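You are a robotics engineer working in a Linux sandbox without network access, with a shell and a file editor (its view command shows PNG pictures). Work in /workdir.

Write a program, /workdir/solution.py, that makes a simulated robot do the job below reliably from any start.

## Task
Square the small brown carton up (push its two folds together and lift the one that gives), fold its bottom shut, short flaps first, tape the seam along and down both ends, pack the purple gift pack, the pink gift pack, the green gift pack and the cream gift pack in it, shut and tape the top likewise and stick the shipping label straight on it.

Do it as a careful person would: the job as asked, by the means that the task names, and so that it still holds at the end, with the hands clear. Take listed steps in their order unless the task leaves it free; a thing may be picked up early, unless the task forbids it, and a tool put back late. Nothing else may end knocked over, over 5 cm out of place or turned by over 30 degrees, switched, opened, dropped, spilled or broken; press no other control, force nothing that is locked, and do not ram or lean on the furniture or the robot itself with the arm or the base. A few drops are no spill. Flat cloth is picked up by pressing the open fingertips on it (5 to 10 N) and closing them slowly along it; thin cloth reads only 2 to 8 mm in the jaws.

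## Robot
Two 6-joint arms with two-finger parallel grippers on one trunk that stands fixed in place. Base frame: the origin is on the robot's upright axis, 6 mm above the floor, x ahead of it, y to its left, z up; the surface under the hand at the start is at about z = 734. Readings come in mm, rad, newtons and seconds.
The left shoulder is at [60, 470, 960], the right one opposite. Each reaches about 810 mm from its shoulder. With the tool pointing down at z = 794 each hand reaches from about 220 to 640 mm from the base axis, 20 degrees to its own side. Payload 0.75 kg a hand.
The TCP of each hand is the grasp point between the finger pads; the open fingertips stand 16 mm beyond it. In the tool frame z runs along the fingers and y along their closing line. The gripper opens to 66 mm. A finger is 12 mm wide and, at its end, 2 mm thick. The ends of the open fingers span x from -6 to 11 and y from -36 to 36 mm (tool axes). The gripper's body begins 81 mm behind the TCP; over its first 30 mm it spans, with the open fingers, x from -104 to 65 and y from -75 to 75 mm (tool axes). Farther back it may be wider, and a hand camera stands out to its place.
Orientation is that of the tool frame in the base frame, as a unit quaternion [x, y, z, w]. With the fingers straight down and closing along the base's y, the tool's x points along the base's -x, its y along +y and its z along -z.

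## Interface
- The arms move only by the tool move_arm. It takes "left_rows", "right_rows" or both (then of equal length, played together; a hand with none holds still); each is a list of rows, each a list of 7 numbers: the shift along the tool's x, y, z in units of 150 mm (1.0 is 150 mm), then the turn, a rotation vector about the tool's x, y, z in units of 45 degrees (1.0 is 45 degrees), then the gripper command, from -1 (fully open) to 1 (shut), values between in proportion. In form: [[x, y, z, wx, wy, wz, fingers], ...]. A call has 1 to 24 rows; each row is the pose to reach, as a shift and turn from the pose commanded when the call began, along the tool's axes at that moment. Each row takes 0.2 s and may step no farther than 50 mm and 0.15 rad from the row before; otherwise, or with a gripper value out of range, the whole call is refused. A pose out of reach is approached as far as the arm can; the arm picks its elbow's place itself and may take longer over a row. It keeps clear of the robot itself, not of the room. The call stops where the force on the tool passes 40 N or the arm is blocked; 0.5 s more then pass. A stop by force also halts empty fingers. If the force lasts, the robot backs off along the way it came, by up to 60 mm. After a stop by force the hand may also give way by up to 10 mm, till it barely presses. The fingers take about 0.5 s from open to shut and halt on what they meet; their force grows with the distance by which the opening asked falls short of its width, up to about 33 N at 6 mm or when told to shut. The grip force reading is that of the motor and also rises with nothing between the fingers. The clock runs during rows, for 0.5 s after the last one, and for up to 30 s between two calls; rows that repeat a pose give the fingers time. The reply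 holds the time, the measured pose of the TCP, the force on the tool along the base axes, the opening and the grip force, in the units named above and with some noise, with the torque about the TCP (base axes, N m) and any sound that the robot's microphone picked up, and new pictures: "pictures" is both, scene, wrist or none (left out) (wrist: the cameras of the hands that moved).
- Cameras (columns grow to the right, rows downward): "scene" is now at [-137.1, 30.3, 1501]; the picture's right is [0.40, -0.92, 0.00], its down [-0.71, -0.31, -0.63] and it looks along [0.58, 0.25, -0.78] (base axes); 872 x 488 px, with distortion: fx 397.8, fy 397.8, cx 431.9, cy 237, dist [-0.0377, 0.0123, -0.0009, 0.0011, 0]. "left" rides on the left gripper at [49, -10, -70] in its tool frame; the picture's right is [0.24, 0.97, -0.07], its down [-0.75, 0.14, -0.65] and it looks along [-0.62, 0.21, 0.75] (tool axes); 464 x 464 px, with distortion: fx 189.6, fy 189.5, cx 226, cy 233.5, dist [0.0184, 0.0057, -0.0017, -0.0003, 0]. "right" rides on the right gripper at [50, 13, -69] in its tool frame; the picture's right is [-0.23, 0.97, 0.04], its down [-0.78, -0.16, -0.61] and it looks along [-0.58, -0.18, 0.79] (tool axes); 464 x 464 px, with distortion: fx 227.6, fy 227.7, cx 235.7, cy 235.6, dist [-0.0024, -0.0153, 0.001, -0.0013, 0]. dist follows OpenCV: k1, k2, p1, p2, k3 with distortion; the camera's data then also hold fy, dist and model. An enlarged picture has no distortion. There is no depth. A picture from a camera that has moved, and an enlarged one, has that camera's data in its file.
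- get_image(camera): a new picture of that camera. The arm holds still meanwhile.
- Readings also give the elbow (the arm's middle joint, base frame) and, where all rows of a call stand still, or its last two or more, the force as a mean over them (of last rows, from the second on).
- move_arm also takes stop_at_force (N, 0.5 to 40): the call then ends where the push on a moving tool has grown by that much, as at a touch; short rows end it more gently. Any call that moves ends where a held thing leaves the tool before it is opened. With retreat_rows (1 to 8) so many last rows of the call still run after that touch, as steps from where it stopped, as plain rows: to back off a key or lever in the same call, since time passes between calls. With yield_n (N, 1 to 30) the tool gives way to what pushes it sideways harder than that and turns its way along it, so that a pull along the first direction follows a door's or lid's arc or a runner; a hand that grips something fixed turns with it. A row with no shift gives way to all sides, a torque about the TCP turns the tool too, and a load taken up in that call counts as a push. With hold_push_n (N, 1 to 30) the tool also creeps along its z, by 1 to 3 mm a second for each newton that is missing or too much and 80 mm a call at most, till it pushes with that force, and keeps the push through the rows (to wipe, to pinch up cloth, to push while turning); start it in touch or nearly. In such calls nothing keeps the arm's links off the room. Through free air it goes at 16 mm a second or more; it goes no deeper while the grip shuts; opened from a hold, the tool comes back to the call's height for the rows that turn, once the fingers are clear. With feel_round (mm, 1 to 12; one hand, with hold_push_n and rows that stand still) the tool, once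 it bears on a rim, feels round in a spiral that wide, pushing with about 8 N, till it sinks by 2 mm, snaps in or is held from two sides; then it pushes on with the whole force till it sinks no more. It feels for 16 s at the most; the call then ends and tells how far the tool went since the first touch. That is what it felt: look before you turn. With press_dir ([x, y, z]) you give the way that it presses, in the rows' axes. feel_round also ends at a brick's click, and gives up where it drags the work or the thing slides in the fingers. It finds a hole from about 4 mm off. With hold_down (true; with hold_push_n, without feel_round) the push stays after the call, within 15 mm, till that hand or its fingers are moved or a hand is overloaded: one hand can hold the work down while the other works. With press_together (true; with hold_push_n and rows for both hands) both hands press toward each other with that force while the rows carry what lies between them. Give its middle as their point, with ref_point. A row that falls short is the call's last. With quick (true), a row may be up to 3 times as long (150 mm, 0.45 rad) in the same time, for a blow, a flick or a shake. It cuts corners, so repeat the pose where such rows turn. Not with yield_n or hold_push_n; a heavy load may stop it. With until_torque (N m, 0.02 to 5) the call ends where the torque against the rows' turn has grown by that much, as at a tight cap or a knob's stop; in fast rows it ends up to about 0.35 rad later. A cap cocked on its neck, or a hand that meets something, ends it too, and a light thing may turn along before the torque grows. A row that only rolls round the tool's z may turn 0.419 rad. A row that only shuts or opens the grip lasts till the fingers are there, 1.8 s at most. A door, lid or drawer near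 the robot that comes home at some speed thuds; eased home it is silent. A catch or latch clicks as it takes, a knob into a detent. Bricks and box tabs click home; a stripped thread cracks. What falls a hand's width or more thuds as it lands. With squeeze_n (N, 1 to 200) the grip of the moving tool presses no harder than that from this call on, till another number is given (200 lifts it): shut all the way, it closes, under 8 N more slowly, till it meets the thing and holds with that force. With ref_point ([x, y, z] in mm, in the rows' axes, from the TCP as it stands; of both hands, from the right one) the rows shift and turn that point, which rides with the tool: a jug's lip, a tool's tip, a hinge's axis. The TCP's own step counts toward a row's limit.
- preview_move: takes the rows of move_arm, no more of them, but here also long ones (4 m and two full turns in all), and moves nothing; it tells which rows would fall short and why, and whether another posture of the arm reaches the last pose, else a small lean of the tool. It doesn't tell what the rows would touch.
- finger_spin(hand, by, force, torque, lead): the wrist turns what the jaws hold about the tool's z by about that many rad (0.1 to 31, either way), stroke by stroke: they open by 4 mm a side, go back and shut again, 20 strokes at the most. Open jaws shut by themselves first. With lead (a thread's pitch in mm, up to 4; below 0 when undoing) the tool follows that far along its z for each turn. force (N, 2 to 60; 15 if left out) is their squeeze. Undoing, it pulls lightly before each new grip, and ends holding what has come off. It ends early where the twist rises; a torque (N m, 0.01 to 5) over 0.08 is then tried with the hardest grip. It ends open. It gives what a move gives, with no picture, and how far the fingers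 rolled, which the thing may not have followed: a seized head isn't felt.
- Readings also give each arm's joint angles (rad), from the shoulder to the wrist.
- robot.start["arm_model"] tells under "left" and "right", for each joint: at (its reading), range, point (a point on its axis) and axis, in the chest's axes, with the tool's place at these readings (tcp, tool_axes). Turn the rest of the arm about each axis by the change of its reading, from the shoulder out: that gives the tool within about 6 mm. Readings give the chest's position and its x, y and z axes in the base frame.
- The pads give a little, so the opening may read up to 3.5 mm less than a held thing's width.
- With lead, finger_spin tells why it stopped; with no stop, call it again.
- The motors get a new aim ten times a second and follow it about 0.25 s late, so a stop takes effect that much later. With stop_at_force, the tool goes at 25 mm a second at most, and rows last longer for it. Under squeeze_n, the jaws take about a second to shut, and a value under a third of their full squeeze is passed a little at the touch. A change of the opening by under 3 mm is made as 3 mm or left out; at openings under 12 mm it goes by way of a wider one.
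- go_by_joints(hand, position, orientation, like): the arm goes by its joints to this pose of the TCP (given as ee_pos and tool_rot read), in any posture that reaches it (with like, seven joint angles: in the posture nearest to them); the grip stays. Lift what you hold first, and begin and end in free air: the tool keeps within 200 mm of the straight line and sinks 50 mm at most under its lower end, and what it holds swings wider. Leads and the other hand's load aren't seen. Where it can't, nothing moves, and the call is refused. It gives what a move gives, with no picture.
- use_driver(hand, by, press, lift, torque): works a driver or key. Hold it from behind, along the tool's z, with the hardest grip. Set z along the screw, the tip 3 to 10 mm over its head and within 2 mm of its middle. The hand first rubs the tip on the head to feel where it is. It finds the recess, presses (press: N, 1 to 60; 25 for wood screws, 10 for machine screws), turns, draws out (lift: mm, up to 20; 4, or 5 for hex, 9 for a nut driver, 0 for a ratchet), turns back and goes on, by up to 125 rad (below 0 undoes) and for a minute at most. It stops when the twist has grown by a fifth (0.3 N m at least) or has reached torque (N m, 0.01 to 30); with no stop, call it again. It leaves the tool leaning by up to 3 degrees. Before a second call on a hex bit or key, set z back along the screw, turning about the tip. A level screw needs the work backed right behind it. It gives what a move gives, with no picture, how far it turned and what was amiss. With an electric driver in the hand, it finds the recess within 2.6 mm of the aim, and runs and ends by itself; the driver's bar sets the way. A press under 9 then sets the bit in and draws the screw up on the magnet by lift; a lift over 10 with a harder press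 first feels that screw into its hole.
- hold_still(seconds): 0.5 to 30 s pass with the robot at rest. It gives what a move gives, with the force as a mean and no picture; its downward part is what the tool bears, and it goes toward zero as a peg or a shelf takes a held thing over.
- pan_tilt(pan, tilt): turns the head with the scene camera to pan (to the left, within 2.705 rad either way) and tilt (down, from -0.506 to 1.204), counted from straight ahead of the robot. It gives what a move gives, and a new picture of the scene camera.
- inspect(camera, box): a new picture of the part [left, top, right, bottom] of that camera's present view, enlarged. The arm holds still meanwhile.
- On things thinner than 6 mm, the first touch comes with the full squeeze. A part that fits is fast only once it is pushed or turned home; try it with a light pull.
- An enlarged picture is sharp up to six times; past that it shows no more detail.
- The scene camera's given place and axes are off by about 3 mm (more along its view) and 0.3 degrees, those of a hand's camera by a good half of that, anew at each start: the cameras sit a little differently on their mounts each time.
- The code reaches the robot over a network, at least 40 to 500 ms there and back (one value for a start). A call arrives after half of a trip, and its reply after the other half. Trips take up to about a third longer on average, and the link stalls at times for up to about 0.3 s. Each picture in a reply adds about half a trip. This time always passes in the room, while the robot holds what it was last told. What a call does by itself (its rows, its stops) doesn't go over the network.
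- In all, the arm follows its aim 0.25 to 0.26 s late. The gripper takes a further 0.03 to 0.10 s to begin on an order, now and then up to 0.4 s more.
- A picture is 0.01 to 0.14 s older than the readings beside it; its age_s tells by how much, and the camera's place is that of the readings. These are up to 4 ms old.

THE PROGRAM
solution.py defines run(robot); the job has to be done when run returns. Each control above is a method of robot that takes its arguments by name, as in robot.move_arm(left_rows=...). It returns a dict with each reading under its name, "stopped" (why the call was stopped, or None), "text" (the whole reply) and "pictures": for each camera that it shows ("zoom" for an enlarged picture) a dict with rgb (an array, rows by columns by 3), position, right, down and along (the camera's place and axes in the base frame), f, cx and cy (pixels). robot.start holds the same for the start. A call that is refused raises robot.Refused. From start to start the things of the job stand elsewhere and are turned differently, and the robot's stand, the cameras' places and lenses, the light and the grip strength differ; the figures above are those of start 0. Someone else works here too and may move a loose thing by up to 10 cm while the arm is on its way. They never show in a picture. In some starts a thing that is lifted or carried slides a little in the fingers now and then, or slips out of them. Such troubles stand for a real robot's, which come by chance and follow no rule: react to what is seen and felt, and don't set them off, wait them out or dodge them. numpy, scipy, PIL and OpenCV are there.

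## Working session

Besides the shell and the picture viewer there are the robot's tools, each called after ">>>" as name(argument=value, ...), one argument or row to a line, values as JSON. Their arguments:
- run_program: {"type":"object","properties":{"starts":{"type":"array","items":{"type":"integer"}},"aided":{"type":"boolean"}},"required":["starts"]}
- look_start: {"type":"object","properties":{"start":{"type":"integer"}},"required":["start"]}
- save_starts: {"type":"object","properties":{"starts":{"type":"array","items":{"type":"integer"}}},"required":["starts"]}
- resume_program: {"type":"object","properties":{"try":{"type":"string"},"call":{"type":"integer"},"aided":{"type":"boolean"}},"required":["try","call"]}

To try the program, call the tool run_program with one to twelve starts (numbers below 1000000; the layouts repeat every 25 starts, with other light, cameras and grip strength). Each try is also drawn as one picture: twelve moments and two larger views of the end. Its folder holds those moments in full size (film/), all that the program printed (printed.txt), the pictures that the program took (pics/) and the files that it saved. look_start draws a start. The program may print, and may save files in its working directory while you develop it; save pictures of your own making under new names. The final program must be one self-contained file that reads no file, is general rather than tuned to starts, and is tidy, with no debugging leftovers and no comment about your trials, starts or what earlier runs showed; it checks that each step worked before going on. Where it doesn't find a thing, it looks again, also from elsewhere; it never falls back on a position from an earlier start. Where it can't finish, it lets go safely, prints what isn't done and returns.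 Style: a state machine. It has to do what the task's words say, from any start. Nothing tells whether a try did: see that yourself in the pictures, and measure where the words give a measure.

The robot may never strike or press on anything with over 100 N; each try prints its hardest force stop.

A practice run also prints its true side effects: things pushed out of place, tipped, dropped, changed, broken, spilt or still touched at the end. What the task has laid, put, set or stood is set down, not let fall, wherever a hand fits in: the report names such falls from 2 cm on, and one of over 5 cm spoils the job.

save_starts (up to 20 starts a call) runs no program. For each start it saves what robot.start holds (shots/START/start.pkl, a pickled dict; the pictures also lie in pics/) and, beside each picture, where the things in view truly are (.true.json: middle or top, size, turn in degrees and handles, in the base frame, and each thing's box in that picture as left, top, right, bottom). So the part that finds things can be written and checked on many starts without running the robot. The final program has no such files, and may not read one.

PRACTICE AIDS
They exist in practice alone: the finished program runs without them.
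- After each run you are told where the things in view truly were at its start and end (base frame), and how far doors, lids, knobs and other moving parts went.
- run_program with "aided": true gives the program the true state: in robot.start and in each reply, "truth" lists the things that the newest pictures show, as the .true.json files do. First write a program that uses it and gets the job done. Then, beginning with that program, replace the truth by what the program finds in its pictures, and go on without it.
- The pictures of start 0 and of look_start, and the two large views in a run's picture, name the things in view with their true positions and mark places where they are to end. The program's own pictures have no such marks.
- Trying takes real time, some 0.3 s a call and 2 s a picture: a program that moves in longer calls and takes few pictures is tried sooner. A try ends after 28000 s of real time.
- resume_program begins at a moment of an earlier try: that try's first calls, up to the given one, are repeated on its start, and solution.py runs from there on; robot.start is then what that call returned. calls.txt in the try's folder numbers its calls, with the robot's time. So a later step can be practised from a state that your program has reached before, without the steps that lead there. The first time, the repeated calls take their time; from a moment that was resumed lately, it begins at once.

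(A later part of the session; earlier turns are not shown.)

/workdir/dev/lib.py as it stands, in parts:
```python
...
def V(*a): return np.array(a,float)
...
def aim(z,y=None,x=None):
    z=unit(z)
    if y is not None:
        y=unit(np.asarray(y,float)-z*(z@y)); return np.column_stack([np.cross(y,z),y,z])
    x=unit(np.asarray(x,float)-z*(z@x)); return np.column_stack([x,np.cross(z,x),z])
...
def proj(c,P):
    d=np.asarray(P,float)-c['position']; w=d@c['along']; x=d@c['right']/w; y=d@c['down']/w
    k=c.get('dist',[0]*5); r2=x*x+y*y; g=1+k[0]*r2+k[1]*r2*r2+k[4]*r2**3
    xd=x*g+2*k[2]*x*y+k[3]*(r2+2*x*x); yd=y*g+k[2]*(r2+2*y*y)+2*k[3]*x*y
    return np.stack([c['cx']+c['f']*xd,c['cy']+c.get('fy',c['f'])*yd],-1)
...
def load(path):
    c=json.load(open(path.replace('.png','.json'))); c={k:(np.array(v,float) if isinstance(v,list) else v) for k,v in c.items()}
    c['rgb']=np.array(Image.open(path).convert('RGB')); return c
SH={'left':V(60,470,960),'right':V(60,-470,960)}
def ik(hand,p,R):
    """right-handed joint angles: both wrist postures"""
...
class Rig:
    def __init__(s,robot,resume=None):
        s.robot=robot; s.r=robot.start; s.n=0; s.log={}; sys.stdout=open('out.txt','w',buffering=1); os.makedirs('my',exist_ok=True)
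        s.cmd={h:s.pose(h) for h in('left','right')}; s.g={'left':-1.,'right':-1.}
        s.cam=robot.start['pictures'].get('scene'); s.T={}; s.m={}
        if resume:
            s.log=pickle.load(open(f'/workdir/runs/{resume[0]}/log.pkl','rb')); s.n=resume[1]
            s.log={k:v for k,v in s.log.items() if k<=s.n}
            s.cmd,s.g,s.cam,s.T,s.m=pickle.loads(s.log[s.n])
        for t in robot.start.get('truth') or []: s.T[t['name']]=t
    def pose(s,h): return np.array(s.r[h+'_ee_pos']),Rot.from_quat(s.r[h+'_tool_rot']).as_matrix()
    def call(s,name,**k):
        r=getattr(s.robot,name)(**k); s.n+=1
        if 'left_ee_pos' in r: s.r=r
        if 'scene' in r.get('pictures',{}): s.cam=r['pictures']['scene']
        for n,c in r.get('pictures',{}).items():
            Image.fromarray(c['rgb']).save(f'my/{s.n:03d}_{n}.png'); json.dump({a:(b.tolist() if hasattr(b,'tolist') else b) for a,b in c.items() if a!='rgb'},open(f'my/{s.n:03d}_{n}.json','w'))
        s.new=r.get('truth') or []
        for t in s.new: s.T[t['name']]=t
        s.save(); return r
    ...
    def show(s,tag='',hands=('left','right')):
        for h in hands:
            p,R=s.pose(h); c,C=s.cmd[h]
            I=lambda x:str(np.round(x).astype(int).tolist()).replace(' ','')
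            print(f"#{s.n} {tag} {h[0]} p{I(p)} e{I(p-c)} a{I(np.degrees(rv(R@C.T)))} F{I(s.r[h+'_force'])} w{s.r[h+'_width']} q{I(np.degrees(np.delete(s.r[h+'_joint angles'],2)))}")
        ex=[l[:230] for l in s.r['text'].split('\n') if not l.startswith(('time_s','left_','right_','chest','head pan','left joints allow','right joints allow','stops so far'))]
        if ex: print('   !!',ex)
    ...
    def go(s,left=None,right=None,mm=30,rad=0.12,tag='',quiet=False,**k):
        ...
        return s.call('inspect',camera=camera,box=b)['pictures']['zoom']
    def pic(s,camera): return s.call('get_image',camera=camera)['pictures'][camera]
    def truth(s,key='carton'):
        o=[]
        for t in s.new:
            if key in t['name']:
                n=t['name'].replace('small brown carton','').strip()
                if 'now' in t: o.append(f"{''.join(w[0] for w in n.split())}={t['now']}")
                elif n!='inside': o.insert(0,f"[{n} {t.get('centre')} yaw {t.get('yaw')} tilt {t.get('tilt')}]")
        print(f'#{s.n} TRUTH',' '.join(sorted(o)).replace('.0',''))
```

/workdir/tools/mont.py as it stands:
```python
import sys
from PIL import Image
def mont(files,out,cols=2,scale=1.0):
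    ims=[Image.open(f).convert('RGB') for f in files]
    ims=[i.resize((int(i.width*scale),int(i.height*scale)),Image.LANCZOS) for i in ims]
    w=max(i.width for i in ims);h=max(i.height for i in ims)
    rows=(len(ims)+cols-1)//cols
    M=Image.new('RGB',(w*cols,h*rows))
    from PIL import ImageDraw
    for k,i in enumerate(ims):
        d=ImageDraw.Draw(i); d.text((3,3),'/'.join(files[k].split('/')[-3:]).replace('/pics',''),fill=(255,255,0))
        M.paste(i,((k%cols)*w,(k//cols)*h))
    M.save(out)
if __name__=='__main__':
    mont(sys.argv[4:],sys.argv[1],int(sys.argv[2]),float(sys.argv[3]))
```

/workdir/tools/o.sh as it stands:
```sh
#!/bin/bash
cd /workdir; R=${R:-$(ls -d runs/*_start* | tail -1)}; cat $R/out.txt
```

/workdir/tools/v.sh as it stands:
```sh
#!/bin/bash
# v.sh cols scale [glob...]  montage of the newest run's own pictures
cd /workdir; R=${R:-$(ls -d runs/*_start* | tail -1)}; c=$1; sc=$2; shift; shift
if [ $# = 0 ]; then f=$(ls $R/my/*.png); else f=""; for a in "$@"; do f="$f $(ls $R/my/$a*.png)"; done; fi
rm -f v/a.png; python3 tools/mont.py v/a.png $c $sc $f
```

View /workdir/v/a.png

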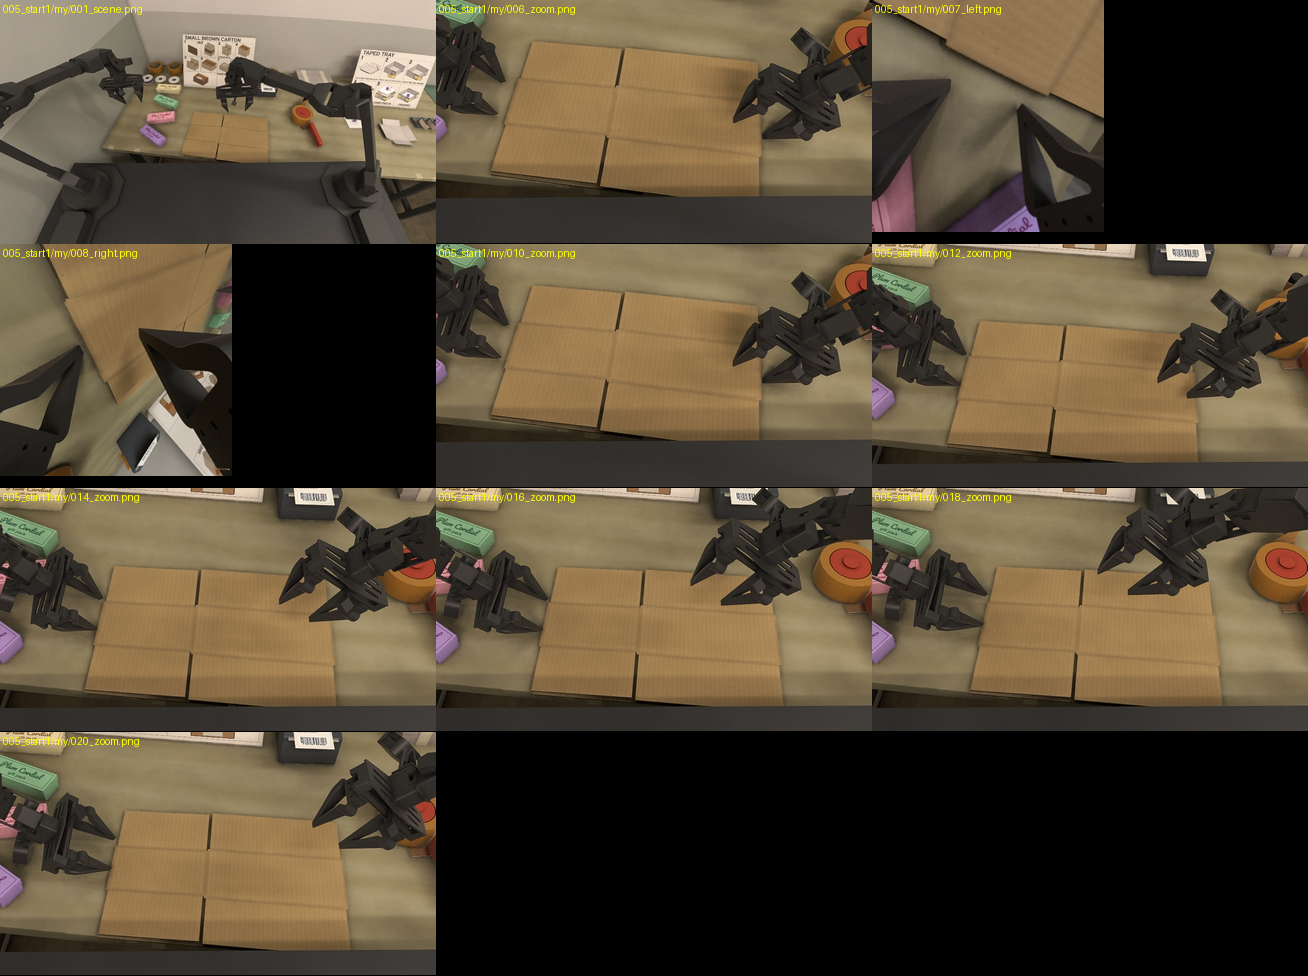

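```bash
cd /workdir; cat >> dev/lib.py <<'E'
cs=lambda d:math.cos(math.radians(d)); sn=lambda d:math.sin(math.radians(d))
def fk(hand,q):
    s=-1 if hand=='left' else 1
    F=Rot.from_euler('ZY',[s*q[0],q[1]+q[3]]).as_matrix(); U=Rot.from_euler('ZY',[s*q[0],q[1]+0.1974]).as_matrix()
    R=F@Rot.from_euler('ZYZ',[s*q[4],q[5],s*q[6]]).as_matrix()
    return SH[hand]+305.9*U[:,2]+300*F[:,2]+200*R[:,2],R
E
cat > solution.py <<'E'
import sys; sys.path.insert(0,'/workdir/dev')
from lib import *
def run(robot):
    s=Rig(robot); D=[]; rng=np.random.default_rng(0)
    H=('left','right')
    def rec(tag): D.append((tag,{h:(s.cmd[h],s.pose(h),s.r[h+'_joint angles'],s.r[h+'_force'],s.r[h+'_wrist_torque']) for h in H}))
    R0=aim(-Z,y=Y)
    for pl,pr in ((V(330,400,1000),V(330,-400,1000)),(V(420,200,950),V(420,-200,950)),(V(620,420,950),V(620,-420,950))):
        s.go(left=[(pl,R0)],right=[(pr,R0)],quiet=1); rec('go')
        q0={h:ik(h,*s.cmd[h])[0] for h in H}
        for a in (0.06,0.05,0.04,0.03,0.02,0.01,0,-0.02,-0.06,-0.05,-0.04,-0.03,-0.02,-0.01,0,0.02):
            s.go(**{h:[fk(h,q0[h]+a*V(1,1,0,-1,1,1,1))] for h in H},quiet=1); rec('st')
        s.call('hold_still',seconds=3); rec('hold')
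        for k in range(10):
            s.go(**{h:[fk(h,q0[h]+rng.uniform(-1,1,7)*V(.1,.08,0,.1,.5,.4,.5))] for h in H},quiet=1,mm=10 if k%2 else 40); rec('rnd')
    zt=s.T['small brown carton']['foot_top_z'][0]; c=np.array(s.T['small brown carton back wall']['centre'])
    p=c-Y*80
    s.go(right=[(p+Z*200,R0,1),(p+Z*30,R0,1)])
    for dz in list(range(24,-30,-2)):
        ok=s.go(right=[(p+Z*dz,)],tag=str(dz)); rec('press')
        if not ok or s.r['right_force'][2]>26: break
    for dz in range(dz+2,46,3):
        s.go(right=[(p+Z*dz,)],tag=str(dz)); rec('press')
    for f,mm in ((3,2),(6,5)):
        s.go(right=[(p+Z*70,),(p+Z*30,)]); s.go(right=[(p-Z*10,)],stop_at_force=f,mm=mm); print(s.r['text'].split('\n')[-1])
        s.go(right=[(None,)])
    s.go(right=[(p+Z*70,),(p+Z*20,)]); s.go(right=[(None,)]*8,hold_push_n=5)
    s.go(right=[(None,)]);  s.go(right=[(p+Z*100,)])
    pickle.dump(D,open('D.pkl','wb'))
E
```

```text
(no output)
```

>>> run_program(
  starts=[1,2],
  aided=true,
)

```text
start 1: the program ran to its end; ended at 209 s after 130 calls; force stops 0; side effects: none; picture: runs/006_start1/film.png
truly, at the start (base frame, mm): small brown carton middle [378.0, 60.0, 737.0], turned -99.0 degrees; purple gift pack middle [364.0, 347.0, 752.0], turned -127.0 degrees; small brown carton inside top [334.0, 67.0, 824.0], turned -99.0 degrees; pink gift pack middle [479.0, 327.0, 752.0], turned -82.0 degrees; green gift pack middle [597.0, 325.0, 752.0], turned -115.0 degrees; cream gift pack middle [710.0, 328.0, 752.0], turned -96.0 degrees; shipping label middle [672.0, -265.0, 811.0], turned -93.0 degrees; small brown carton back wall middle [352.0, -108.0, 747.0], turned to 178.0 degrees (shut 90.0, open 0.0); small brown carton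 back bottom flap middle [260.0, -94.0, 747.0], turned to 0.0 degrees (shut 90.0, open 0.0); small brown carton back top flap middle [445.0, -122.0, 747.0], turned to 0.0 degrees (shut 90.0, open 0.0); small brown carton left wall middle [383.0, 95.0, 744.0], turned to 2.0 degrees (shut 90.0, open 0.0); small brown carton front bottom flap middle [285.0, 74.0, 737.0], turned to 0.0 degrees (shut 90.0, open 0.0); small brown carton front top flap middle [471.0, 46.0, 737.0], turned to 0.0 degrees (shut 90.0, open 0.0); small brown carton left bottom flap middle [294.0, 108.0, 744.0], turned to 0.0 degrees (shut 90.0, open 0.0); small brown carton left top flap middle [472.0, 81.0, 744.0], turned to 0.0 degrees (shut 90.0, open 0.0); red tape gun middle [443.0, -438.0, 765.0], turned 4.0 degrees
truly, at the end (base frame, mm): small brown carton middle [381.0, 59.0, 737.0], turned -100.0 degrees; purple gift pack middle [364.0, 347.0, 752.0], turned -127.0 degrees; small brown carton inside top [337.0, 67.0, 824.0], turned -100.0 degrees; pink gift pack middle [479.0, 327.0, 752.0], turned -82.0 degrees; green gift pack middle [597.0, 325.0, 752.0], turned -115.0 degrees; cream gift pack middle [710.0, 328.0, 752.0], turned -96.0 degrees; shipping label middle [672.0, -265.0, 811.0], turned -93.0 degrees; small brown carton back wall middle [352.0, -108.0, 747.0], turned to 178.0 degrees (shut 90.0, open 0.0); small brown carton back top flap middle [444.0, -124.0, 747.0], turned to 0.0 degrees (shut 90.0, open 0.0); small brown carton back bottom flap middle [260.0, -92.0, 747.0], turned to 0.0 degrees (shut 90.0, open 0.0); red tape gun middle [443.0, -438.0, 765.0], turned 4.0 degrees; small brown carton front top flap middle [474.0, 43.0, 737.0], turned to 0.0 degrees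 (shut 90.0, open 0.0); pink ribbon reel middle [789.0, 309.0, 747.0], turned -97.0 degrees; gold ribbon reel middle [799.0, 398.0, 747.0], turned -97.0 degrees; small brown carton front bottom flap middle [289.0, 75.0, 737.0], turned to 0.0 degrees (shut 90.0, open 0.0); small brown carton left wall middle [388.0, 94.0, 744.0], turned to 2.0 degrees (shut 90.0, open 0.0)
truly, parts that move: small brown carton back wall turns from 90 (shut) to 0 (open) degrees: 178 at the start, 178 to 178 on the way, 178 at the end; small brown carton back bottom flap turns from 90 (shut) to 0 (open) degrees: 0 at the start, 0 to 0 on the way, 0 at the end; small brown carton back top flap turns from 90 (shut) to 0 (open) degrees: 0 at the start, 0 to 0 on the way, 0 at the end; small brown carton left wall turns from 90 (shut) to 0 (open) degrees: 2 at the start, 2 to 2 on the way, 2 at the end; small brown carton front bottom flap turns from 90 (shut) to 0 (open) degrees: 0 at the start, 0 to 0 on the way, 0 at the end; small brown carton front top flap turns from 90 (shut) to 0 (open) degrees: 0 at the start, 0 to 0 on the way, 0 at the end; small brown carton left bottom flap turns from 90 (shut) to 0 (open) degrees: 0 at the start, 0 to 0 on the way, 0 at the end; small brown carton left top flap turns from 90 (shut) to 0 (open) degrees: 0 at the start, 0 to 0 on the way, 0 at the end

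start 2: the program ran to its end; ended at 237 s after 140 calls; force stops 0; side effects: none; picture: runs/006_start2/film.png
truly, at the start (base frame, mm): small brown carton middle [434.0, 166.0, 733.0], turned -103.0 degrees; purple gift pack middle [564.0, 496.0, 749.0], turned -74.0 degrees; small brown carton inside top [391.0, 176.0, 819.0], turned -103.0 degrees; pink gift pack middle [241.0, 331.0, 749.0], turned 102.0 degrees; green gift pack middle [319.0, 455.0, 749.0], turned 98.0 degrees; cream gift pack middle [480.0, 399.0, 749.0], turned 46.0 degrees; shipping label middle [634.0, -121.0, 806.0], turned -81.0 degrees; small brown carton back bottom flap middle [306.0, 21.0, 743.0], turned to 0.0 degrees (shut 90.0, open 0.0); small brown carton back wall middle [397.0, 0.0, 743.0], turned to 178.0 degrees (shut 90.0, open 0.0); small brown carton front bottom flap middle [343.0, 186.0, 733.0], turned to 0.0 degrees (shut 90.0, open 0.0); small brown carton left bottom flap middle [354.0, 220.0, 740.0], turned to 0.0 degrees (shut 90.0, open 0.0); small brown carton back top flap middle [489.0, -20.0, 743.0], turned to 0.0 degrees (shut 90.0, open 0.0); small brown carton left wall middle [442.0, 200.0, 740.0], turned to 2.0 degrees (shut 90.0, open 0.0); small brown carton front top flap middle [526.0, 145.0, 733.0], turned to 0.0 degrees (shut 90.0, open 0.0); small brown carton left top flap middle [530.0, 181.0, 740.0], turned to 0.0 degrees (shut 90.0, open 0.0); red tape gun middle [402.0, -305.0, 760.0], turned 57.0 degrees
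truly, at the end (base frame, mm): small brown carton middle [439.0, 163.0, 733.0], turned -104.0 degrees; purple gift pack middle [564.0, 496.0, 749.0], turned -74.0 degrees; small brown carton inside top [395.0, 174.0, 820.0], turned -104.0 degrees; pink gift pack middle [241.0, 331.0, 749.0], turned 102.0 degrees; green gift pack middle [319.0, 455.0, 749.0], turned 98.0 degrees; cream gift pack middle [480.0, 399.0, 749.0], turned 46.0 degrees; shipping label middle [634.0, -121.0, 806.0], turned -81.0 degrees; small brown carton back wall middle [397.0, -1.0, 743.0], turned to 178.0 degrees (shut 90.0, open 0.0); small brown carton back top flap middle [487.0, -24.0, 743.0], turned to 0.0 degrees (shut 90.0, open 0.0); small brown carton back bottom flap middle [306.0, 22.0, 743.0], turned to 0.0 degrees (shut 90.0, open 0.0); red tape gun middle [402.0, -305.0, 760.0], turned 57.0 degrees; carton leaflet middle [755.0, 222.0, 864.0], turned -88.0 degrees; pink ribbon reel middle [683.0, 500.0, 743.0], turned -88.0 degrees; small brown carton left top flap middle [534.0, 175.0, 740.0], turned to 0.0 degrees (shut 90.0, open 0.0); small brown carton left wall middle [447.0, 197.0, 740.0], turned to 2.0 degrees (shut 90.0, open 0.0); label feeder middle [660.0, -117.0, 768.0], turned -81.0 degrees
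truly, parts that move: small brown carton back bottom flap turns from 90 (shut) to 0 (open) degrees: 0 at the start, 0 to 0 on the way, 0 at the end; small brown carton back wall turns from 90 (shut) to 0 (open) degrees: 178 at the start, 178 to 178 on the way, 178 at the end; small brown carton front bottom flap turns from 90 (shut) to 0 (open) degrees: 0 at the start, 0 to 0 on the way, 0 at the end; small brown carton left bottom flap turns from 90 (shut) to 0 (open) degrees: 0 at the start, 0 to 0 on the way, 0 at the end; small brown carton back top flap turns from 90 (shut) to 0 (open) degrees: 0 at the start, 0 to 0 on the way, 0 at the end; small brown carton left wall turns from 90 (shut) to 0 (open) degrees: 2 at the start, 2 to 2 on the way, 2 at the end; small brown carton front top flap turns from 90 (shut) to 0 (open) degrees: 0 at the start, 0 to 0 on the way, -0 at the end; small brown carton left top flap turns from 90 (shut) to 0 (open) degrees: 0 at the start, 0 to 0 on the way, 0 at the end
```

```bash
cd /workdir; cut -d'w' -f1 runs/006_start1/out.txt | cut -c1-250; cat > dev/an1.py <<'E'
from lib import *
import glob
np.set_printoptions(precision=0)
for f in sorted(glob.glob('/workdir/runs/00[67]*/D.pkl'))[:1]:
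    D=pickle.load(open(f,'rb'))
    for tag,d in D[28:56]:
        o=[]
        for h in d:
            c,m,q,F,T=d[h]
            o.append(str(np.delete(1000*(ik(h,*m)[0]-ik(h,*c)[0]),2).round().astype(int)))
        print(tag,*o,np.delete(1000*(ik(h,*m)[0]-q),2).round().astype(int))
E
cd dev; python3 an1.py
```

```text
#85  r p[355,-184,786] e[3,4,9] a[1,-1,0] F[1,1,2] 
#86 24 r p[355,-184,779] e[3,4,8] a[1,-1,0] F[1,2,2] 
#87 22 r p[355,-184,777] e[3,4,8] a[1,-1,0] F[2,2,3] 
#88 20 r p[355,-184,775] e[3,4,8] a[1,-1,0] F[1,1,3] 
#89 18 r p[356,-184,773] e[4,4,8] a[1,-1,0] F[2,0,2] 
#90 16 r p[355,-184,771] e[3,4,8] a[1,-1,0] F[0,1,1] 
#91 14 r p[355,-184,769] e[3,4,8] a[1,-1,0] F[0,1,2] 
#92 12 r p[356,-184,767] e[4,4,8] a[1,-1,0] F[1,0,3] 
#93 10 r p[355,-184,764] e[3,4,7] a[1,-1,0] F[0,-1,2] 
#94 8 r p[355,-184,761] e[3,4,6] a[1,-1,0] F[0,0,4] 
#95 6 r p[355,-184,761] e[3,4,8] a[1,-1,0] F[0,-1,3] 
#96 4 r p[356,-184,761] e[4,4,10] a[1,-1,0] F[-2,-3,10] 
#97 2 r p[356,-184,761] e[4,4,12] a[1,-1,0] F[-2,-3,18] 
#98 0 r p[356,-184,761] e[4,4,14] a[1,-1,0] F[-3,-4,19] 
#99 -2 r p[356,-183,761] e[4,5,16] a[1,-1,0] F[-5,-6,22] 
#100 -4 r p[357,-183,761] e[5,5,18] a[1,-1,0] F[-5,-6,23] 
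#101 -6 r p[357,-182,761] e[5,6,20] a[1,-1,0] F[-6,-6,25] 
#102 -8 r p[357,-182,761] e[5,6,22] a[1,-1,0] F[-7,-8,28] 
#103 -6 r p[358,-182,761] e[6,6,20] a[1,-1,0] F[-7,-6,28] 
#104 -3 r p[358,-182,761] e[6,6,17] a[1,-1,0] F[-5,-6,26] 
#105 0 r p[357,-182,761] e[5,6,14] a[1,-1,0] F[-2,-2,20] 
#106 3 r p[357,-182,761] e[5,6,11] a[1,-1,0] F[-2,0,17] 
#107 6 r p[357,-182,761] e[5,6,8] a[1,-1,0] F[2,4,10] 
#108 9 r p[356,-184,761] e[4,4,5] a[1,-1,0] F[2,2,2] 
#109 12 r p[355,-185,761] e[3,3,2] a[1,0,0] F[2,1,0] 
#110 15 r p[354,-186,761] e[2,2,-1] a[0,0,0] F[3,3,-2] 
#111 18 r p[352,-187,761] e[0,1,-4] a[0,0,0] F[2,3,-3] 
#112 21 r p[351,-188,763] e[-1,0,-5] a[0,0,0] F[5,4,-4] 
#113 24 r p[351,-188,765] e[-1,0,-6] a[0,0,0] F[4,4,-4] 
#114 27 r p[351,-189,767] e[-1,-1,-7] a[0,1,0] F[3,2,-4] 
#115 30 r p[350,-189,769] e[-2,-1,-8] a[0,1,0] F[2,2,-3] 
#116 33 r p[351,-189,772] e[-1,-1,-8] a[0,1,0] F[3,4,-4] 
#117 36 r p[350,-190,774] e[-2,-2,-8] a[0,1,0] F[2,2,-4] 
#118 39 r p[350,-190,777] e[-2,-2,-9] a[0,1,0] F[1,2,-5] 
#119 42 r p[350,-190,781] e[-2,-2,-8] a[0,1,0] F[2,2,-5] 
#120 45 r p[349,-190,783] e[-3,-2,-9] a[0,1,0] F[0,2,-4] 
#121  r p[353,-186,784] e[1,2,7] a[1,0,0] F[-2,-3,2] 
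#122  r p[355,-184,761] e[3,4,24] a[1,-1,0] F[-1,-1,2] 
   !! ["stopped in ro
stopped in ro
#123  r p[355,-184,761] e[0,0,0] a[0,0,0] F[-1,0,2] 
#124  r p[355,-186,785] e[3,2,8] a[1,-1,0] F[1,1,2] 
#125  r p[355,-186,761] e[3,2,24] a[1,0,0] F[1,0,1] 
   !! ["stopped in ro
stopped in ro
#126  r p[355,-186,761] e[0,0,0] a[0,0,0] F[1,0,0] 
#127  r p[351,-189,774] e[-1,-1,7] a[0,0,0] F[1,1,3] 
#128  r p[351,-189,761] e[-1,-1,-6] a[0,0,0] F[-2,-4,13] 
#129  r p[351,-189,761] e[-1,-1,-6] a[0,0,0] F[-2,-3,13] 
#130  r p[344,-193,817] e[-8,-5,-30] a[-2,2,0] F[-1,0,-4] 
go [-5 -8 10 -2 -5  6] [ -7 -29  29  12  -1  -8] [ 0  0  1 -2  1  2]
st [ -3 -10  15  -9  -9   0] [ -2 -26  24   0 -10  -3] [-1 -2  1 -1 -1  1]
st [ 3  4 -2 -7  7  8] [  2 -14  10  11   4   3] [-1  0  0  2  3  1]
st [ 2 12 -5 -6  6  9] [ 1 -6  9  7 -3 -1] [ 1 -2  2 -2 -1  0]
st [ 3 23 -7 -6  9  4] [0 4 2 7 2 2] [ 0 -2  1  0  1  1]
st [ 2 26 -2 -6  6  5] [ 0 15  0  8  0 -4] [ 1 -1  1 -2  1  1]
st [ 1 29 -9 -2  9  7] [-2 24 -6 12  6 -3] [-1 -2  0 -1  0  2]
st [  0  31 -10   0  11   0] [-1 24 -4 11  4  0] [ 1 -3  3  1 -3  0]
st [  0  33 -11   0  13   5] [ 0 27 -8 11  2 -4] [ 0 -1  1  0  0  2]
st [ 0 27 -3  0  0  3] [-5 20 -7 17 10 -7] [ 1 -1  1 -1  1  4]
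st [-7 16  7 -2 -6 -8] [ -7   9   5   6  -3 -13] [ 1 -2  1  0  1  0]
st [-6  8  6 -5 -5 -2] [-7 -1 11  8 -5 -7] [ 1 -2  0 -1  0  4]
st [ -4  -3  11 -11  -7  -3] [ -7 -11  11   7  -6 -13] [ 1 -2  1  0 -1  0]
st [-4 -7  6 -7 -5 -1] [ -6 -19  16   7 -12  -6] [ 0 -1 -1 -1  1  1]
st [-4 -5  3 -9  1 -3] [ -8 -14   6   8  -3 -14] [ 0 -2  2  0 -1  0]
st [ -3  -7   7 -10  -3   5] [ -7 -16   8   2  -4 -13] [ 0 -1  1 -1  0  2]
st [-5 -8  8 -6 -3 -3] [ -6 -16   7   6  -5 -10] [-1 -2  2  0 -1  1]
hold [-5 -8  8 -6 -3 -2] [ -6 -16   7   6  -5  -9] [ 0 -2  1  0 -1  1]
rnd [ 1  4  1  0 -1  8] [ -9  18   8  15   6 -13] [ 1 -1  0 -3  2  3]
rnd [ -1  -1 -14 -11  11   1] [ -2   7  -1  15  -7 -13] [ 1 -3  3 -2 -2  3]
rnd [-4 22  1 -1 -6 -2] [ -6 -18  -6   0  -6  -1] [ 0 -2  2  0  0  1]
rnd [ 2 -1  2 -1 -8  3] [ -1  15  11  12  -9 -10] [ 0 -2  2 -1  0  0]
rnd [  6  -2 -13  -1  14  -3] [  3 -18   0  13   3  -7] [ 1 -4  3  0  0  1]
rnd [ -9  30  -6   7  -9 -11] [ -3 -15  15   5  -2  11] [ 0 -3  3  0 -1  3]
rnd [-4 -8 10 -9  4  5] [ -7  25   8   7   4 -12] [ 1 -1  2 -1  1  4]
rnd [  2  -6  -9 -10  -3   1] [-6 -3 14  3 -5 -2] [ 0 -2  1 -1  1  1]
rnd [ -2  27  10 -10   0   3] [ -8 -24   2  14   1 -14] [ 1 -2  1  1  1  0]
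rnd [ 3 29  7 -3 -3  7] [ -1  -6  -7   1 -10 -11] [ 1 -1  0 -2  1  1]
```

```bash
cd /workdir; cat > dev/an2.py <<'E'
from lib import *
import glob
from scipy.optimize import least_squares
np.set_printoptions(precision=4)
D=[(h,d[h]) for f in glob.glob('/workdir/runs/006*/D.pkl') for t,d in pickle.load(open(f,'rb')) if t=='rnd' for h in d]
def res(x):
    o=[]
    for h,(c,m,q,F,T) in D:
        s=-1 if h=='left' else 1
        F=Rot.from_euler('ZY',[s*q[0],q[1]+q[3]]).as_matrix(); U=Rot.from_euler('ZY',[s*q[0],q[1]+x[0]]).as_matrix()
        R=F@Rot.from_euler('ZYZ',[s*q[4],q[5],s*q[6]]).as_matrix()
        o.append(SH[h]+x[1]*U[:,2]+x[2]*F[:,2]+R@x[3:6]-m[0])
    return np.ravel(o)
r=least_squares(res,[.1974,305.9,300,0,0,200]); print(r.x,r.fun.std())
E
cd dev; python3 an2.py; cd ..
mkdir -p src; cat > src/a_geometry.py <<'E'
import math

import cv2
import numpy as np
from scipy import ndimage
from scipy.optimize import least_squares
from scipy.spatial.transform import Rotation

X, Y, Z = np.eye(3)
OPEN, SHUT = -1.0, 1.0


# ---------------------------------------------------------------- geometry

def vec(*values):
    return np.array(values, float)


def unit(v):
    v = np.asarray(v, float)
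    return v / np.linalg.norm(v, axis=-1, keepdims=True)


def cos(degrees):
    return math.cos(math.radians(degrees))


def sin(degrees):
    return math.sin(math.radians(degrees))


def heading(v):
    return math.degrees(math.atan2(v[1], v[0]))


def wrapped(angle, period=360.0):
    return (angle + period / 2) % period - period / 2


def turn(axis, degrees):
    return from_rotvec(unit(axis) * math.radians(degrees))


def from_rotvec(v):
    return cv2.Rodrigues(np.asarray(v, float))[0]


def rotvec(matrix):
    return Rotation.from_matrix(matrix).as_rotvec()


def aim(z, x=None, y=None):
    """Axes with the given z, and with x or y as near as can be to the given one."""
    z = unit(z)
    if x is None:
        x = np.cross(y, z)
    x = unit(x - z * (z @ x))
    return np.column_stack([x, np.cross(z, x), z])


class Pose:
    """A frame: its origin p (mm) and its axes, the columns of R."""

    def __init__(self, p=(0, 0, 0), R=None):
        self.p = np.array(p, float)
        self.R = np.eye(3) if R is None else np.array(R, float)

    @staticmethod
    def placing(local, at, R):
        """The frame with axes R whose point `local` lies at `at`."""
        return Pose(at - R @ np.asarray(local, float), R)

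    def __matmul__(self, other):
        if isinstance(other, Pose):
            return Pose(self.p + self.R @ other.p, self.R @ other.R)
        return np.asarray(other, float) @ self.R.T + self.p

    def inverse(self):
        return Pose(-self.R.T @ self.p, self.R.T)

    def shifted(self, by):
        return Pose(self.p + by, self.R)

    def turned(self, axis, degrees, about=None):
        about = self.p if about is None else about
        R = turn(axis, degrees)
        return Pose(about + R @ (self.p - about), R @ self.R)

    def toward(self, other, part):
        return Pose(self.p + part * (other.p - self.p),
                    self.R @ from_rotvec(part * rotvec(self.R.T @ other.R)))

    def gap(self, other):
        """Distance (mm) and angle (rad) to another frame."""
        return np.linalg.norm(other.p - self.p), np.linalg.norm(rotvec(self.R.T @ other.R))


E
cat > src/b_arms.py <<'E'
# ---------------------------------------------------------------- arms

class Trouble(Exception):
    """A step did not work."""


class Arm:
    """One arm: its kinematics, its commanded pose and the lag of its joints."""

    UPPER, FORE, HAND, CROOK = 305.9, 300.0, 200.0, 0.1974
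    LOW = vec(-3.05, -1.81, 0.22, -3.05, -1.83, -3.05)
    HIGH = vec(3.05, 1.22, 3.10, 3.05, 2.19, 3.05)
    LAG = vec(0.004, 0.019, 0.009, 0.005, 0.007, 0.007)
    SAG = vec(0.0, 0.006, 0.002, 0.0, 0.0, 0.0)

    def __init__(self, side, reply):
        self.side = side
        sign = -1.0 if side == "left" else 1.0
        self.signs = vec(sign, 1, 1, sign, 1, sign)
        self.shoulder = vec(60, -470 * sign, 960)
        self.lead_up, self.lead_down = self.LAG - self.SAG, -self.LAG - self.SAG
        self.grip = OPEN
        self.read(reply)
        self.command = self.reading

    def read(self, reply):
        quaternion = reply[self.side + "_tool_rot"]
        self.reading = Pose(reply[self.side + "_ee_pos"], Rotation.from_quat(quaternion).as_matrix())
        self.joints = np.delete(reply[self.side + "_joint angles"], 2)
        self.force = np.array(reply[self.side + "_force"])
        self.width = reply[self.side + "_width"]

    @property
    def pose(self):
        return self.reading

    def forward(self, joints):
        q = joints * self.signs
        waist = from_rotvec(Z * q[0])
        upper = waist @ from_rotvec(Y * (q[1] + self.CROOK))
        fore = waist @ from_rotvec(Y * (q[1] + q[2]))
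        R = fore @ from_rotvec(Z * q[3]) @ from_rotvec(Y * q[4]) @ from_rotvec(Z * q[5])
        return Pose(self.shoulder + self.UPPER * upper[:, 2] + self.FORE * fore[:, 2] + self.HAND * R[:, 2], R)

    def solve(self, pose, near):
        """The joint angles for a pose, in the posture nearest to `near`."""
        w = pose.p - self.HAND * pose.R[:, 2] - self.shoulder
        a, b = self.UPPER, self.FORE
        bend = math.acos(np.clip((w @ w - a * a - b * b) / (2 * a * b), -1, 1))
        lean = math.atan2(math.hypot(w[0], w[1]), w[2]) - math.atan2(b * math.sin(bend), a + b * math.cos(bend))
        base = [math.atan2(w[1], w[0]), lean - self.CROOK, bend + self.CROOK]
        M = (from_rotvec(Z * base[0]) @ from_rotvec(Y * (lean + bend))).T @ pose.R
        wrist = vec(math.atan2(M[1, 2], M[0, 2]), math.acos(np.clip(M[2, 2], -1, 1)), math.atan2(M[2, 1], -M[2, 0]))
        flipped = vec(wrist[0] + math.pi, -wrist[1], wrist[2] + math.pi)
        both = [near + wrapped(np.r_[base, q] * self.signs - near, 2 * math.pi) for q in (wrist, flipped)]
        return min(both, key=lambda q: np.abs(q - near).sum())

    def within(self, joints, margin=0.03):
        return bool(np.all(joints > self.LOW + margin) and np.all(joints < self.HIGH - margin))

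    def commands(self, poses):
        """Poses to command so that the lagging joints pass through the given ones."""
        q = self.solve(self.reading, self.joints)
        lead = self.solve(self.command, q) - q
        out = []
        for pose in poses:
            step = self.solve(pose, q) - q
            q = q + step
            full = np.where(step > 0, self.lead_up, self.lead_down)
            span = np.where((full - lead) * step > 0, 0.004, 0.05)
            lead = lead + (full - lead) * (1 - np.exp(-np.abs(step) / span))
            out.append(self.forward(q + lead))
        return out

    def rows(self, commands, grips):
        back = self.command.inverse()
        steps = [back @ pose for pose in commands]
        return [[*(s.p / 150).tolist(), *(rotvec(s.R) / (math.pi / 4)).tolist(), float(g)]
                for s, g in zip(steps, grips)]


class Rig:
    """The robot's controls, in terms of poses in the base frame."""

    def __init__(self, robot):
        self.robot = robot
        self.left, self.right = Arm("left", robot.start), Arm("right", robot.start)
        self.arms = {"left": self.left, "right": self.right}
        self.scene = robot.start["pictures"].get("scene")

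    def call(self, name, **arguments):
        reply = getattr(self.robot, name)(**arguments)
        if "left_ee_pos" in reply:
            self.left.read(reply)
            self.right.read(reply)
        self.scene = reply.get("pictures", {}).get("scene", self.scene)
        return reply

    def move(self, ways, mm=35.0, rad=0.12, grip=None, **options):
        """Move arms through their lists of poses, in step. False if the move was stopped."""
        ways = {arm: [arm.pose] + (way if isinstance(way, list) else [way]) for arm, way in ways.items()}
        tracks = {arm: [] for arm in ways}
        for leg in range(len(next(iter(ways.values()))) - 1):
            gaps = np.array([way[leg].gap(way[leg + 1]) for way in ways.values()])
            count = max(1, math.ceil((gaps / (mm, rad)).max()))
            for arm, way in ways.items():
                tracks[arm] += [way[leg].toward(way[leg + 1], (k + 1) / count) for k in range(count)]
        if grip is not None:
            for arm in ways:
                arm.grip = grip
        return self.play({arm: arm.commands(track) for arm, track in tracks.items()}, **options)

    def play(self, commands, **options):
        """Send commanded poses as rows, split so that no row and no call is too long."""
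        last = {arm: arm.command for arm in commands}
        rows = []
        for poses in zip(*commands.values()):
            poses = dict(zip(commands, poses))
            count = math.ceil((np.array([last[a].gap(poses[a]) for a in poses]) / (49.0, 0.147)).max()) or 1
            rows += [{a: last[a].toward(poses[a], (k + 1) / count) for a in poses} for k in range(count)]
            last = poses
        for first in range(0, len(rows), 24):
            part = rows[first:first + 24]
            arguments = {}
            for arm in commands:
                arguments[arm.side + "_rows"] = arm.rows([row[arm] for row in part], [arm.grip] * len(part))
                arm.command = part[-1][arm]
            if self.call("move_arm", **arguments, **options)["stopped"]:
                for arm in commands:
                    arm.command = arm.reading
                return False
        return True

    def settle(self, goals, within=1.5, tries=3):
        """Correct what is left between the arms and their goals."""
        for _ in range(tries):
            off = {arm: goal for arm, goal in goals.items() if arm.pose.gap(goal)[0] > within}
            if off:
                self.move(off)

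    def fingers(self, arm, grip, **options):
        arm.grip = grip
        self.play({arm: [arm.command] * 2}, **options)

    def swing(self, arm, pose, like=None):
        """Go by the joints, through free air."""
        arguments = {} if like is None else {"like": np.insert(like, 2, 0.0).tolist()}
        reply = self.call("go_by_joints", hand=arm.side, position=pose.p.tolist(),
                          orientation=Rotation.from_matrix(pose.R).as_quat().tolist(), **arguments)
        arm.command = arm.reading if reply["stopped"] else pose

    def touch(self, arm, by, force=5.0):
        """Go slowly until the tool meets something firm. True if it did."""
        return not self.move({arm: arm.pose.shifted(by)}, mm=3.0, stop_at_force=force)


E
cat > dev/h.py <<'E'
"""development harness: loads src/*.py into one namespace and adds logging and resuming"""
import sys,os,glob,pickle,json
from PIL import Image
for _f in sorted(glob.glob('/workdir/src/*.py')): exec(compile(open(_f).read(),_f,'exec'))
from lib import proj,ray,hit,load
np.set_printoptions(precision=1,suppress=True,linewidth=200)
I=lambda x:str(np.round(x).astype(int).tolist()).replace(' ','')
class Dev(Rig):
    def __init__(s,robot,resume=None):
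        sys.stdout=open('out.txt','w',buffering=1); os.makedirs('my',exist_ok=True); s.full=open('full.txt','w',buffering=1)
        s.n=0; s.T={}; s.new=[]; s.m={}; s.log={}; s.robot=robot
        if resume:
            s.log=pickle.load(open(glob.glob(f'/workdir/runs/{resume[0]}*/log.pkl')[0],'rb')); s.n=resume[1]
            s.log={k:v for k,v in s.log.items() if k<=s.n}; s.__dict__.update(pickle.loads(s.log[s.n]))
        else: Rig.__init__(s,robot)
        for t in robot.start.get('truth') or []: s.T[t['name']]=t
    def save(s):
        d={k:v for k,v in s.__dict__.items() if k not in('robot','log','full','n')}
        d['scene']={k:(v if k!='rgb' else np.broadcast_to(np.uint8(0),v.shape)[:,:,:0]) for k,v in s.scene.items()}
        s.log[s.n]=pickle.dumps(d)
    def end(s): s.save(); pickle.dump(s.log,open('log.pkl','wb'))
    def line(s,a):
        return f"{a.side[0]} p{I(a.pose.p)} e{I(a.reading.p-a.command.p)} F{I(a.force)} w{a.width} q{I(np.degrees(a.joints))}"
    def call(s,name,**k):
        s.save(); r=Rig.call(s,name,**k); s.n+=1
        for n,c in r.get('pictures',{}).items():
            Image.fromarray(c['rgb']).save(f'my/{s.n:03d}_{n}.png',compress_level=1)
            json.dump({**{a:(b.tolist() if hasattr(b,'tolist') else b) for a,b in c.items() if a!='rgb'},'arms':{a.side:dict(p=a.reading.p.tolist(),R=a.reading.R.tolist(),q=a.joints.tolist(),w=a.width) for a in s.arms.values()},'truth':{t['name']:t for t in r.get('truth') or []}},open(f'my/{s.n:03d}_{n}.json','w'))
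        if r.get('pictures'): s.new=r.get('truth') or []
        for t in s.new: s.T[t['name']]=t
        print(f"#{s.n} t={r.get('time_s')} {name}",*[s.line(a) for a in s.arms.values() if a.side+'_rows' in k or k.get('hand')==a.side],file=s.full)
        if name not in('inspect','get_image'):
            ex=[l[:200] for l in r['text'].split('\n') if not l.startswith(('time_s','left_','right_','chest','head pan','left joints allow','right joints allow','stops so far'))]
            if ex:
                print('   !!',ex,file=s.full)
                if not('stop_at_force' in k and len(ex)==1): print(f'#{s.n}   !!',ex)
        return r
    def show(s,tag='',*arms): print(f'#{s.n} {tag}',' | '.join(s.line(a) for a in arms or s.arms.values()))
    def snap(s,P,half=200,key='carton'):
        c=s.scene; u=proj(c,P); h=half*c['f']/np.linalg.norm(np.asarray(P)-c['position']); H,W=c['rgb'].shape[:2]
        z=s.call('inspect',camera='scene',box=[max(0,int(u[0]-h)),max(0,int(u[1]-h)),min(W-1,int(u[0]+h)),min(H-1,int(u[1]+h))])['pictures']['zoom']
        s.truth(key); return z
    def pic(s,camera): return s.call('get_image',camera=camera)['pictures'][camera]
    def truth(s,key='carton'):
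        o=[]
        for t in s.new:
            if any(k in t['name'] for k in key.split('|')) and 'leaflet' not in t['name']:
                n=t['name'].replace('small brown carton','').strip()
                if 'now' in t: o.append(f"{''.join(w[0] for w in n.split())}={t['now']:.0f}")
                elif n!='inside': o.insert(0,f"[{n} {I(t.get('centre',t.get('top')))} yaw {t.get('yaw')} tilt {t.get('tilt')}]")
        if o: print(f'#{s.n} TRUTH',' '.join(sorted(o)))
def dev(f,resume=None):
    def run(robot):
        s=Dev(robot,resume)
        try: f(s)
        except Exception:
            import traceback; print(traceback.format_exc()[-1500:])
        s.end()
    return run
E
cat > solution.py <<'E'
import sys; sys.path.insert(0,'/workdir/dev')
from h import *
def f(s):
    L,R=s.left,s.right
    s.call('pan_tilt',pan=0,tilt=0.9)
    c=vec(378,60,736); u=turn(Z,81.2)@X; v=np.cross(u,Z)
    A=c+120*u; B=c-120*u; C=B-170*u
    def PL(p,t): return Pose.placing((-6,0,16),p,aim(-Z*cos(t)-u*sin(t),x=-u))
    def PR(p,t): return Pose.placing((0,-34,16),p,aim(-Z*cos(t)+u*sin(t),y=u))
    pl=A+u*30; pr=C-u*16
    s.move({L:[PL(pl+Z*120,25),PL(pl+Z*15,25)],R:[PR(pr+Z*120,35),PR(pr+Z*15,35)]}); s.show(); print(PL(pl+Z*15,25).p,PR(pr+Z*15,35).p)
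    s.touch(L,-Z*30); s.touch(R,-Z*30); s.show('touch')
    zl=(L.pose@(-6,0,16))[2]; zr=(R.pose@(0,-34,16))[2]; print(zl,zr)
    pl[2]=zl+2; pr[2]=zr+2
    s.move({L:[PL(pl,25),PL(pl-u*14,25)],R:[PR(pr,35),PR(pr+u*24,35)]},mm=5); s.show('push'); print(PL(pl-u*14,25).p,PR(pr+u*24,35).p)
    s.snap(B)
    for ths in ((5,10,20),(30,45),(55,70),(80,90)):
        s.move({L:[PL(pl-u*(14+th*.7),25+th/5) for th in ths],R:[PR(B+170*(-u*cos(th)+Z*sin(th))+u*(10-th*.7)-Z*(th/5),35+th/9) for th in ths]},mm=10); s.show(str(ths))
        s.snap(B+Z*80)
    s.move({R:R.pose.shifted(-u*130)},mm=10)
    s.snap(B+Z*80)
run=dev(f)
E
```

```text
[  0.1959 305.8261 300.0305  -0.0628   0.0175 199.6876] 0.27149171083549484
```

>>> run_program(
  starts=[1],
  aided=true,
)

```text
start 1: the program ran to its end; ended at 25 s after 16 calls; force stops 0; side effects: order carton left is still touched; picture: runs/007_start1/film.png
truly, at the start (base frame, mm): small brown carton middle [378.0, 60.0, 737.0], turned -99.0 degrees; purple gift pack middle [364.0, 347.0, 752.0], turned -127.0 degrees; small brown carton inside top [334.0, 67.0, 824.0], turned -99.0 degrees; pink gift pack middle [479.0, 327.0, 752.0], turned -82.0 degrees; green gift pack middle [597.0, 325.0, 752.0], turned -115.0 degrees; cream gift pack middle [710.0, 328.0, 752.0], turned -96.0 degrees; shipping label middle [672.0, -265.0, 811.0], turned -93.0 degrees; small brown carton back wall middle [352.0, -108.0, 747.0], turned to 178.0 degrees (shut 90.0, open 0.0); small brown carton back bottom flap middle [260.0, -94.0, 747.0], turned to 0.0 degrees (shut 90.0, open 0.0); small brown carton back top flap middle [445.0, -122.0, 747.0], turned to 0.0 degrees (shut 90.0, open 0.0); small brown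 carton left wall middle [383.0, 95.0, 744.0], turned to 2.0 degrees (shut 90.0, open 0.0); small brown carton front bottom flap middle [285.0, 74.0, 737.0], turned to 0.0 degrees (shut 90.0, open 0.0); small brown carton front top flap middle [471.0, 46.0, 737.0], turned to 0.0 degrees (shut 90.0, open 0.0); small brown carton left bottom flap middle [294.0, 108.0, 744.0], turned to 0.0 degrees (shut 90.0, open 0.0); small brown carton left top flap middle [472.0, 81.0, 744.0], turned to 0.0 degrees (shut 90.0, open 0.0); red tape gun middle [443.0, -438.0, 765.0], turned 4.0 degrees
truly, at the end (base frame, mm): small brown carton middle [376.0, 13.0, 737.0], turned -98.0 degrees; purple gift pack middle [364.0, 347.0, 752.0], turned -127.0 degrees; small brown carton inside top [332.0, 19.0, 824.0], turned -98.0 degrees; pink gift pack middle [479.0, 327.0, 752.0], turned -82.0 degrees; green gift pack middle [597.0, 325.0, 752.0], turned -115.0 degrees; cream gift pack middle [710.0, 328.0, 752.0], turned -96.0 degrees; shipping label middle [672.0, -265.0, 811.0], turned -93.0 degrees; small brown carton left wall middle [381.0, 48.0, 744.0], turned to 2.0 degrees (shut 90.0, open 0.0); small brown carton left top flap middle [470.0, 35.0, 744.0], turned to 0.0 degrees (shut 90.0, open 0.0); small brown carton left bottom flap middle [292.0, 60.0, 744.0], turned to 0.0 degrees (shut 90.0, open 0.0); small brown carton front top flap middle [469.0, 0.0, 737.0], turned to 0.0 degrees (shut 90.0, open 0.0); small brown carton front bottom flap middle [283.0, 26.0, 737.0], turned to 0.0 degrees (shut 90.0, open 0.0); small brown carton back wall middle [353.0, -155.0, 747.0], turned to 178.0 degrees (shut 90.0, open 0.0); small brown carton right bottom flap middle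 [259.0, -178.0, 740.0], turned to -0.0 degrees (shut 90.0, open 0.0); small brown carton back bottom flap middle [260.0, -142.0, 747.0], turned to 0.0 degrees (shut 90.0, open 0.0); small brown carton back top flap middle [446.0, -168.0, 747.0], turned to 0.0 degrees (shut 90.0, open 0.0)
truly, parts that move: small brown carton back wall turns from 90 (shut) to 0 (open) degrees: 178 at the start, 178 to 178 on the way, 178 at the end; small brown carton back bottom flap turns from 90 (shut) to 0 (open) degrees: 0 at the start, 0 to 0 on the way, 0 at the end; small brown carton back top flap turns from 90 (shut) to 0 (open) degrees: 0 at the start, 0 to 0 on the way, 0 at the end; small brown carton left wall turns from 90 (shut) to 0 (open) degrees: 2 at the start, 2 to 2 on the way, 2 at the end; small brown carton front bottom flap turns from 90 (shut) to 0 (open) degrees: 0 at the start, 0 to 0 on the way, 0 at the end; small brown carton front top flap turns from 90 (shut) to 0 (open) degrees: 0 at the start, 0 to 0 on the way, 0 at the end; small brown carton left bottom flap turns from 90 (shut) to 0 (open) degrees: 0 at the start, 0 to 0 on the way, 0 at the end; small brown carton left top flap turns from 90 (shut) to 0 (open) degrees: 0 at the start, 0 to 0 on the way, 0 at the end
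```

```bash
cd /workdir; tools/o.sh; tools/v.sh 3 0.45 '*zoom'
```

```text
#2  l p[401,214,769] e[5,4,8] F[1,-1,2] w65.9 q[26,31,110,40,38,75] | r p[337,-221,787] e[5,7,10] F[0,1,2] w65.9 q[27,21,134,85,28,-43]
[401.2 209.5 768. ] [ 334.  -223.9  783.6]
#4 touch l p[399,212,750] e[0,0,0] F[2,-1,-1] w65.9 q[27,34,110,42,36,73] | r p[336,-222,781] e[0,0,0] F[3,1,-2] w65.9 q[27,22,134,87,28,-45]
732.6502469533742 748.0654096403133
#5 push l p[401,196,753] e[0,2,4] F[-4,3,2] w65.9 q[28,35,108,42,36,75] | r p[339,-200,784] e[0,-1,4] F[-3,-3,3] w65.9 q[31,22,131,85,26,-39]
[399.  195.7 751.7] [ 337.7 -200.2  782.7]
#6 TRUTH [ [378,60,737] yaw -99.0 tilt 0] bbf=0 btf=0 bw=178 fbf=0 ftf=0 lbf=0 ltf=0 lw=2 rbf=-0
#7 (5, 10, 20) l p[396,182,751] e[3,1,4] F[-4,3,4] w65.9 q[29,36,108,50,37,69] | r p[337,-203,826] e[0,1,-6] F[3,4,-4] w65.9 q[30,14,132,76,29,-29]
#8 TRUTH [ [377,54,737] yaw -98.0 tilt 0] bbf=0 btf=0 bw=178 fbf=0 ftf=0 lbf=0 ltf=0 lw=2 rbf=-0
#9 (30, 45) l p[395,167,752] e[2,2,4] F[-4,5,6] w65.9 q[29,37,108,58,38,61] | r p[339,-183,886] e[-4,-4,-8] F[0,0,-5] w65.9 q[32,6,129,64,33,-11]
#10 TRUTH [ [377,40,737] yaw -98.0 tilt 0] bbf=0 btf=0 bw=178 fbf=0 ftf=0 lbf=0 ltf=0 lw=2 rbf=-0
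#11 (55, 70) l p[394,151,752] e[2,3,5] F[-4,3,4] w65.9 q[29,39,107,66,40,55] | r p[347,-141,918] e[-1,-4,3] F[-5,-4,1] w65.9 q[36,7,122,60,34,-2]
#12 TRUTH [ [377,26,737] yaw -98.0 tilt 0] bbf=0 btf=0 bw=178 fbf=0 ftf=0 lbf=0 ltf=0 lw=2 rbf=-0
#13 (80, 90) l p[392,138,752] e[4,2,5] F[-3,3,5] w65.9 q[29,41,106,73,42,50] | r p[354,-98,924] e[-2,-3,3] F[-2,-3,1] w65.9 q[41,11,115,61,31,2]
#14 TRUTH [ [376,13,737] yaw -98.0 tilt 0] bbf=0 btf=0 bw=178 fbf=0 ftf=0 lbf=0 ltf=0 lw=2 rbf=-0
#16 TRUTH [ [376,13,737] yaw -98.0 tilt 0] bbf=0 btf=0 bw=178 fbf=0 ftf=0 lbf=0 ltf=0 lw=2 rbf=-0
```

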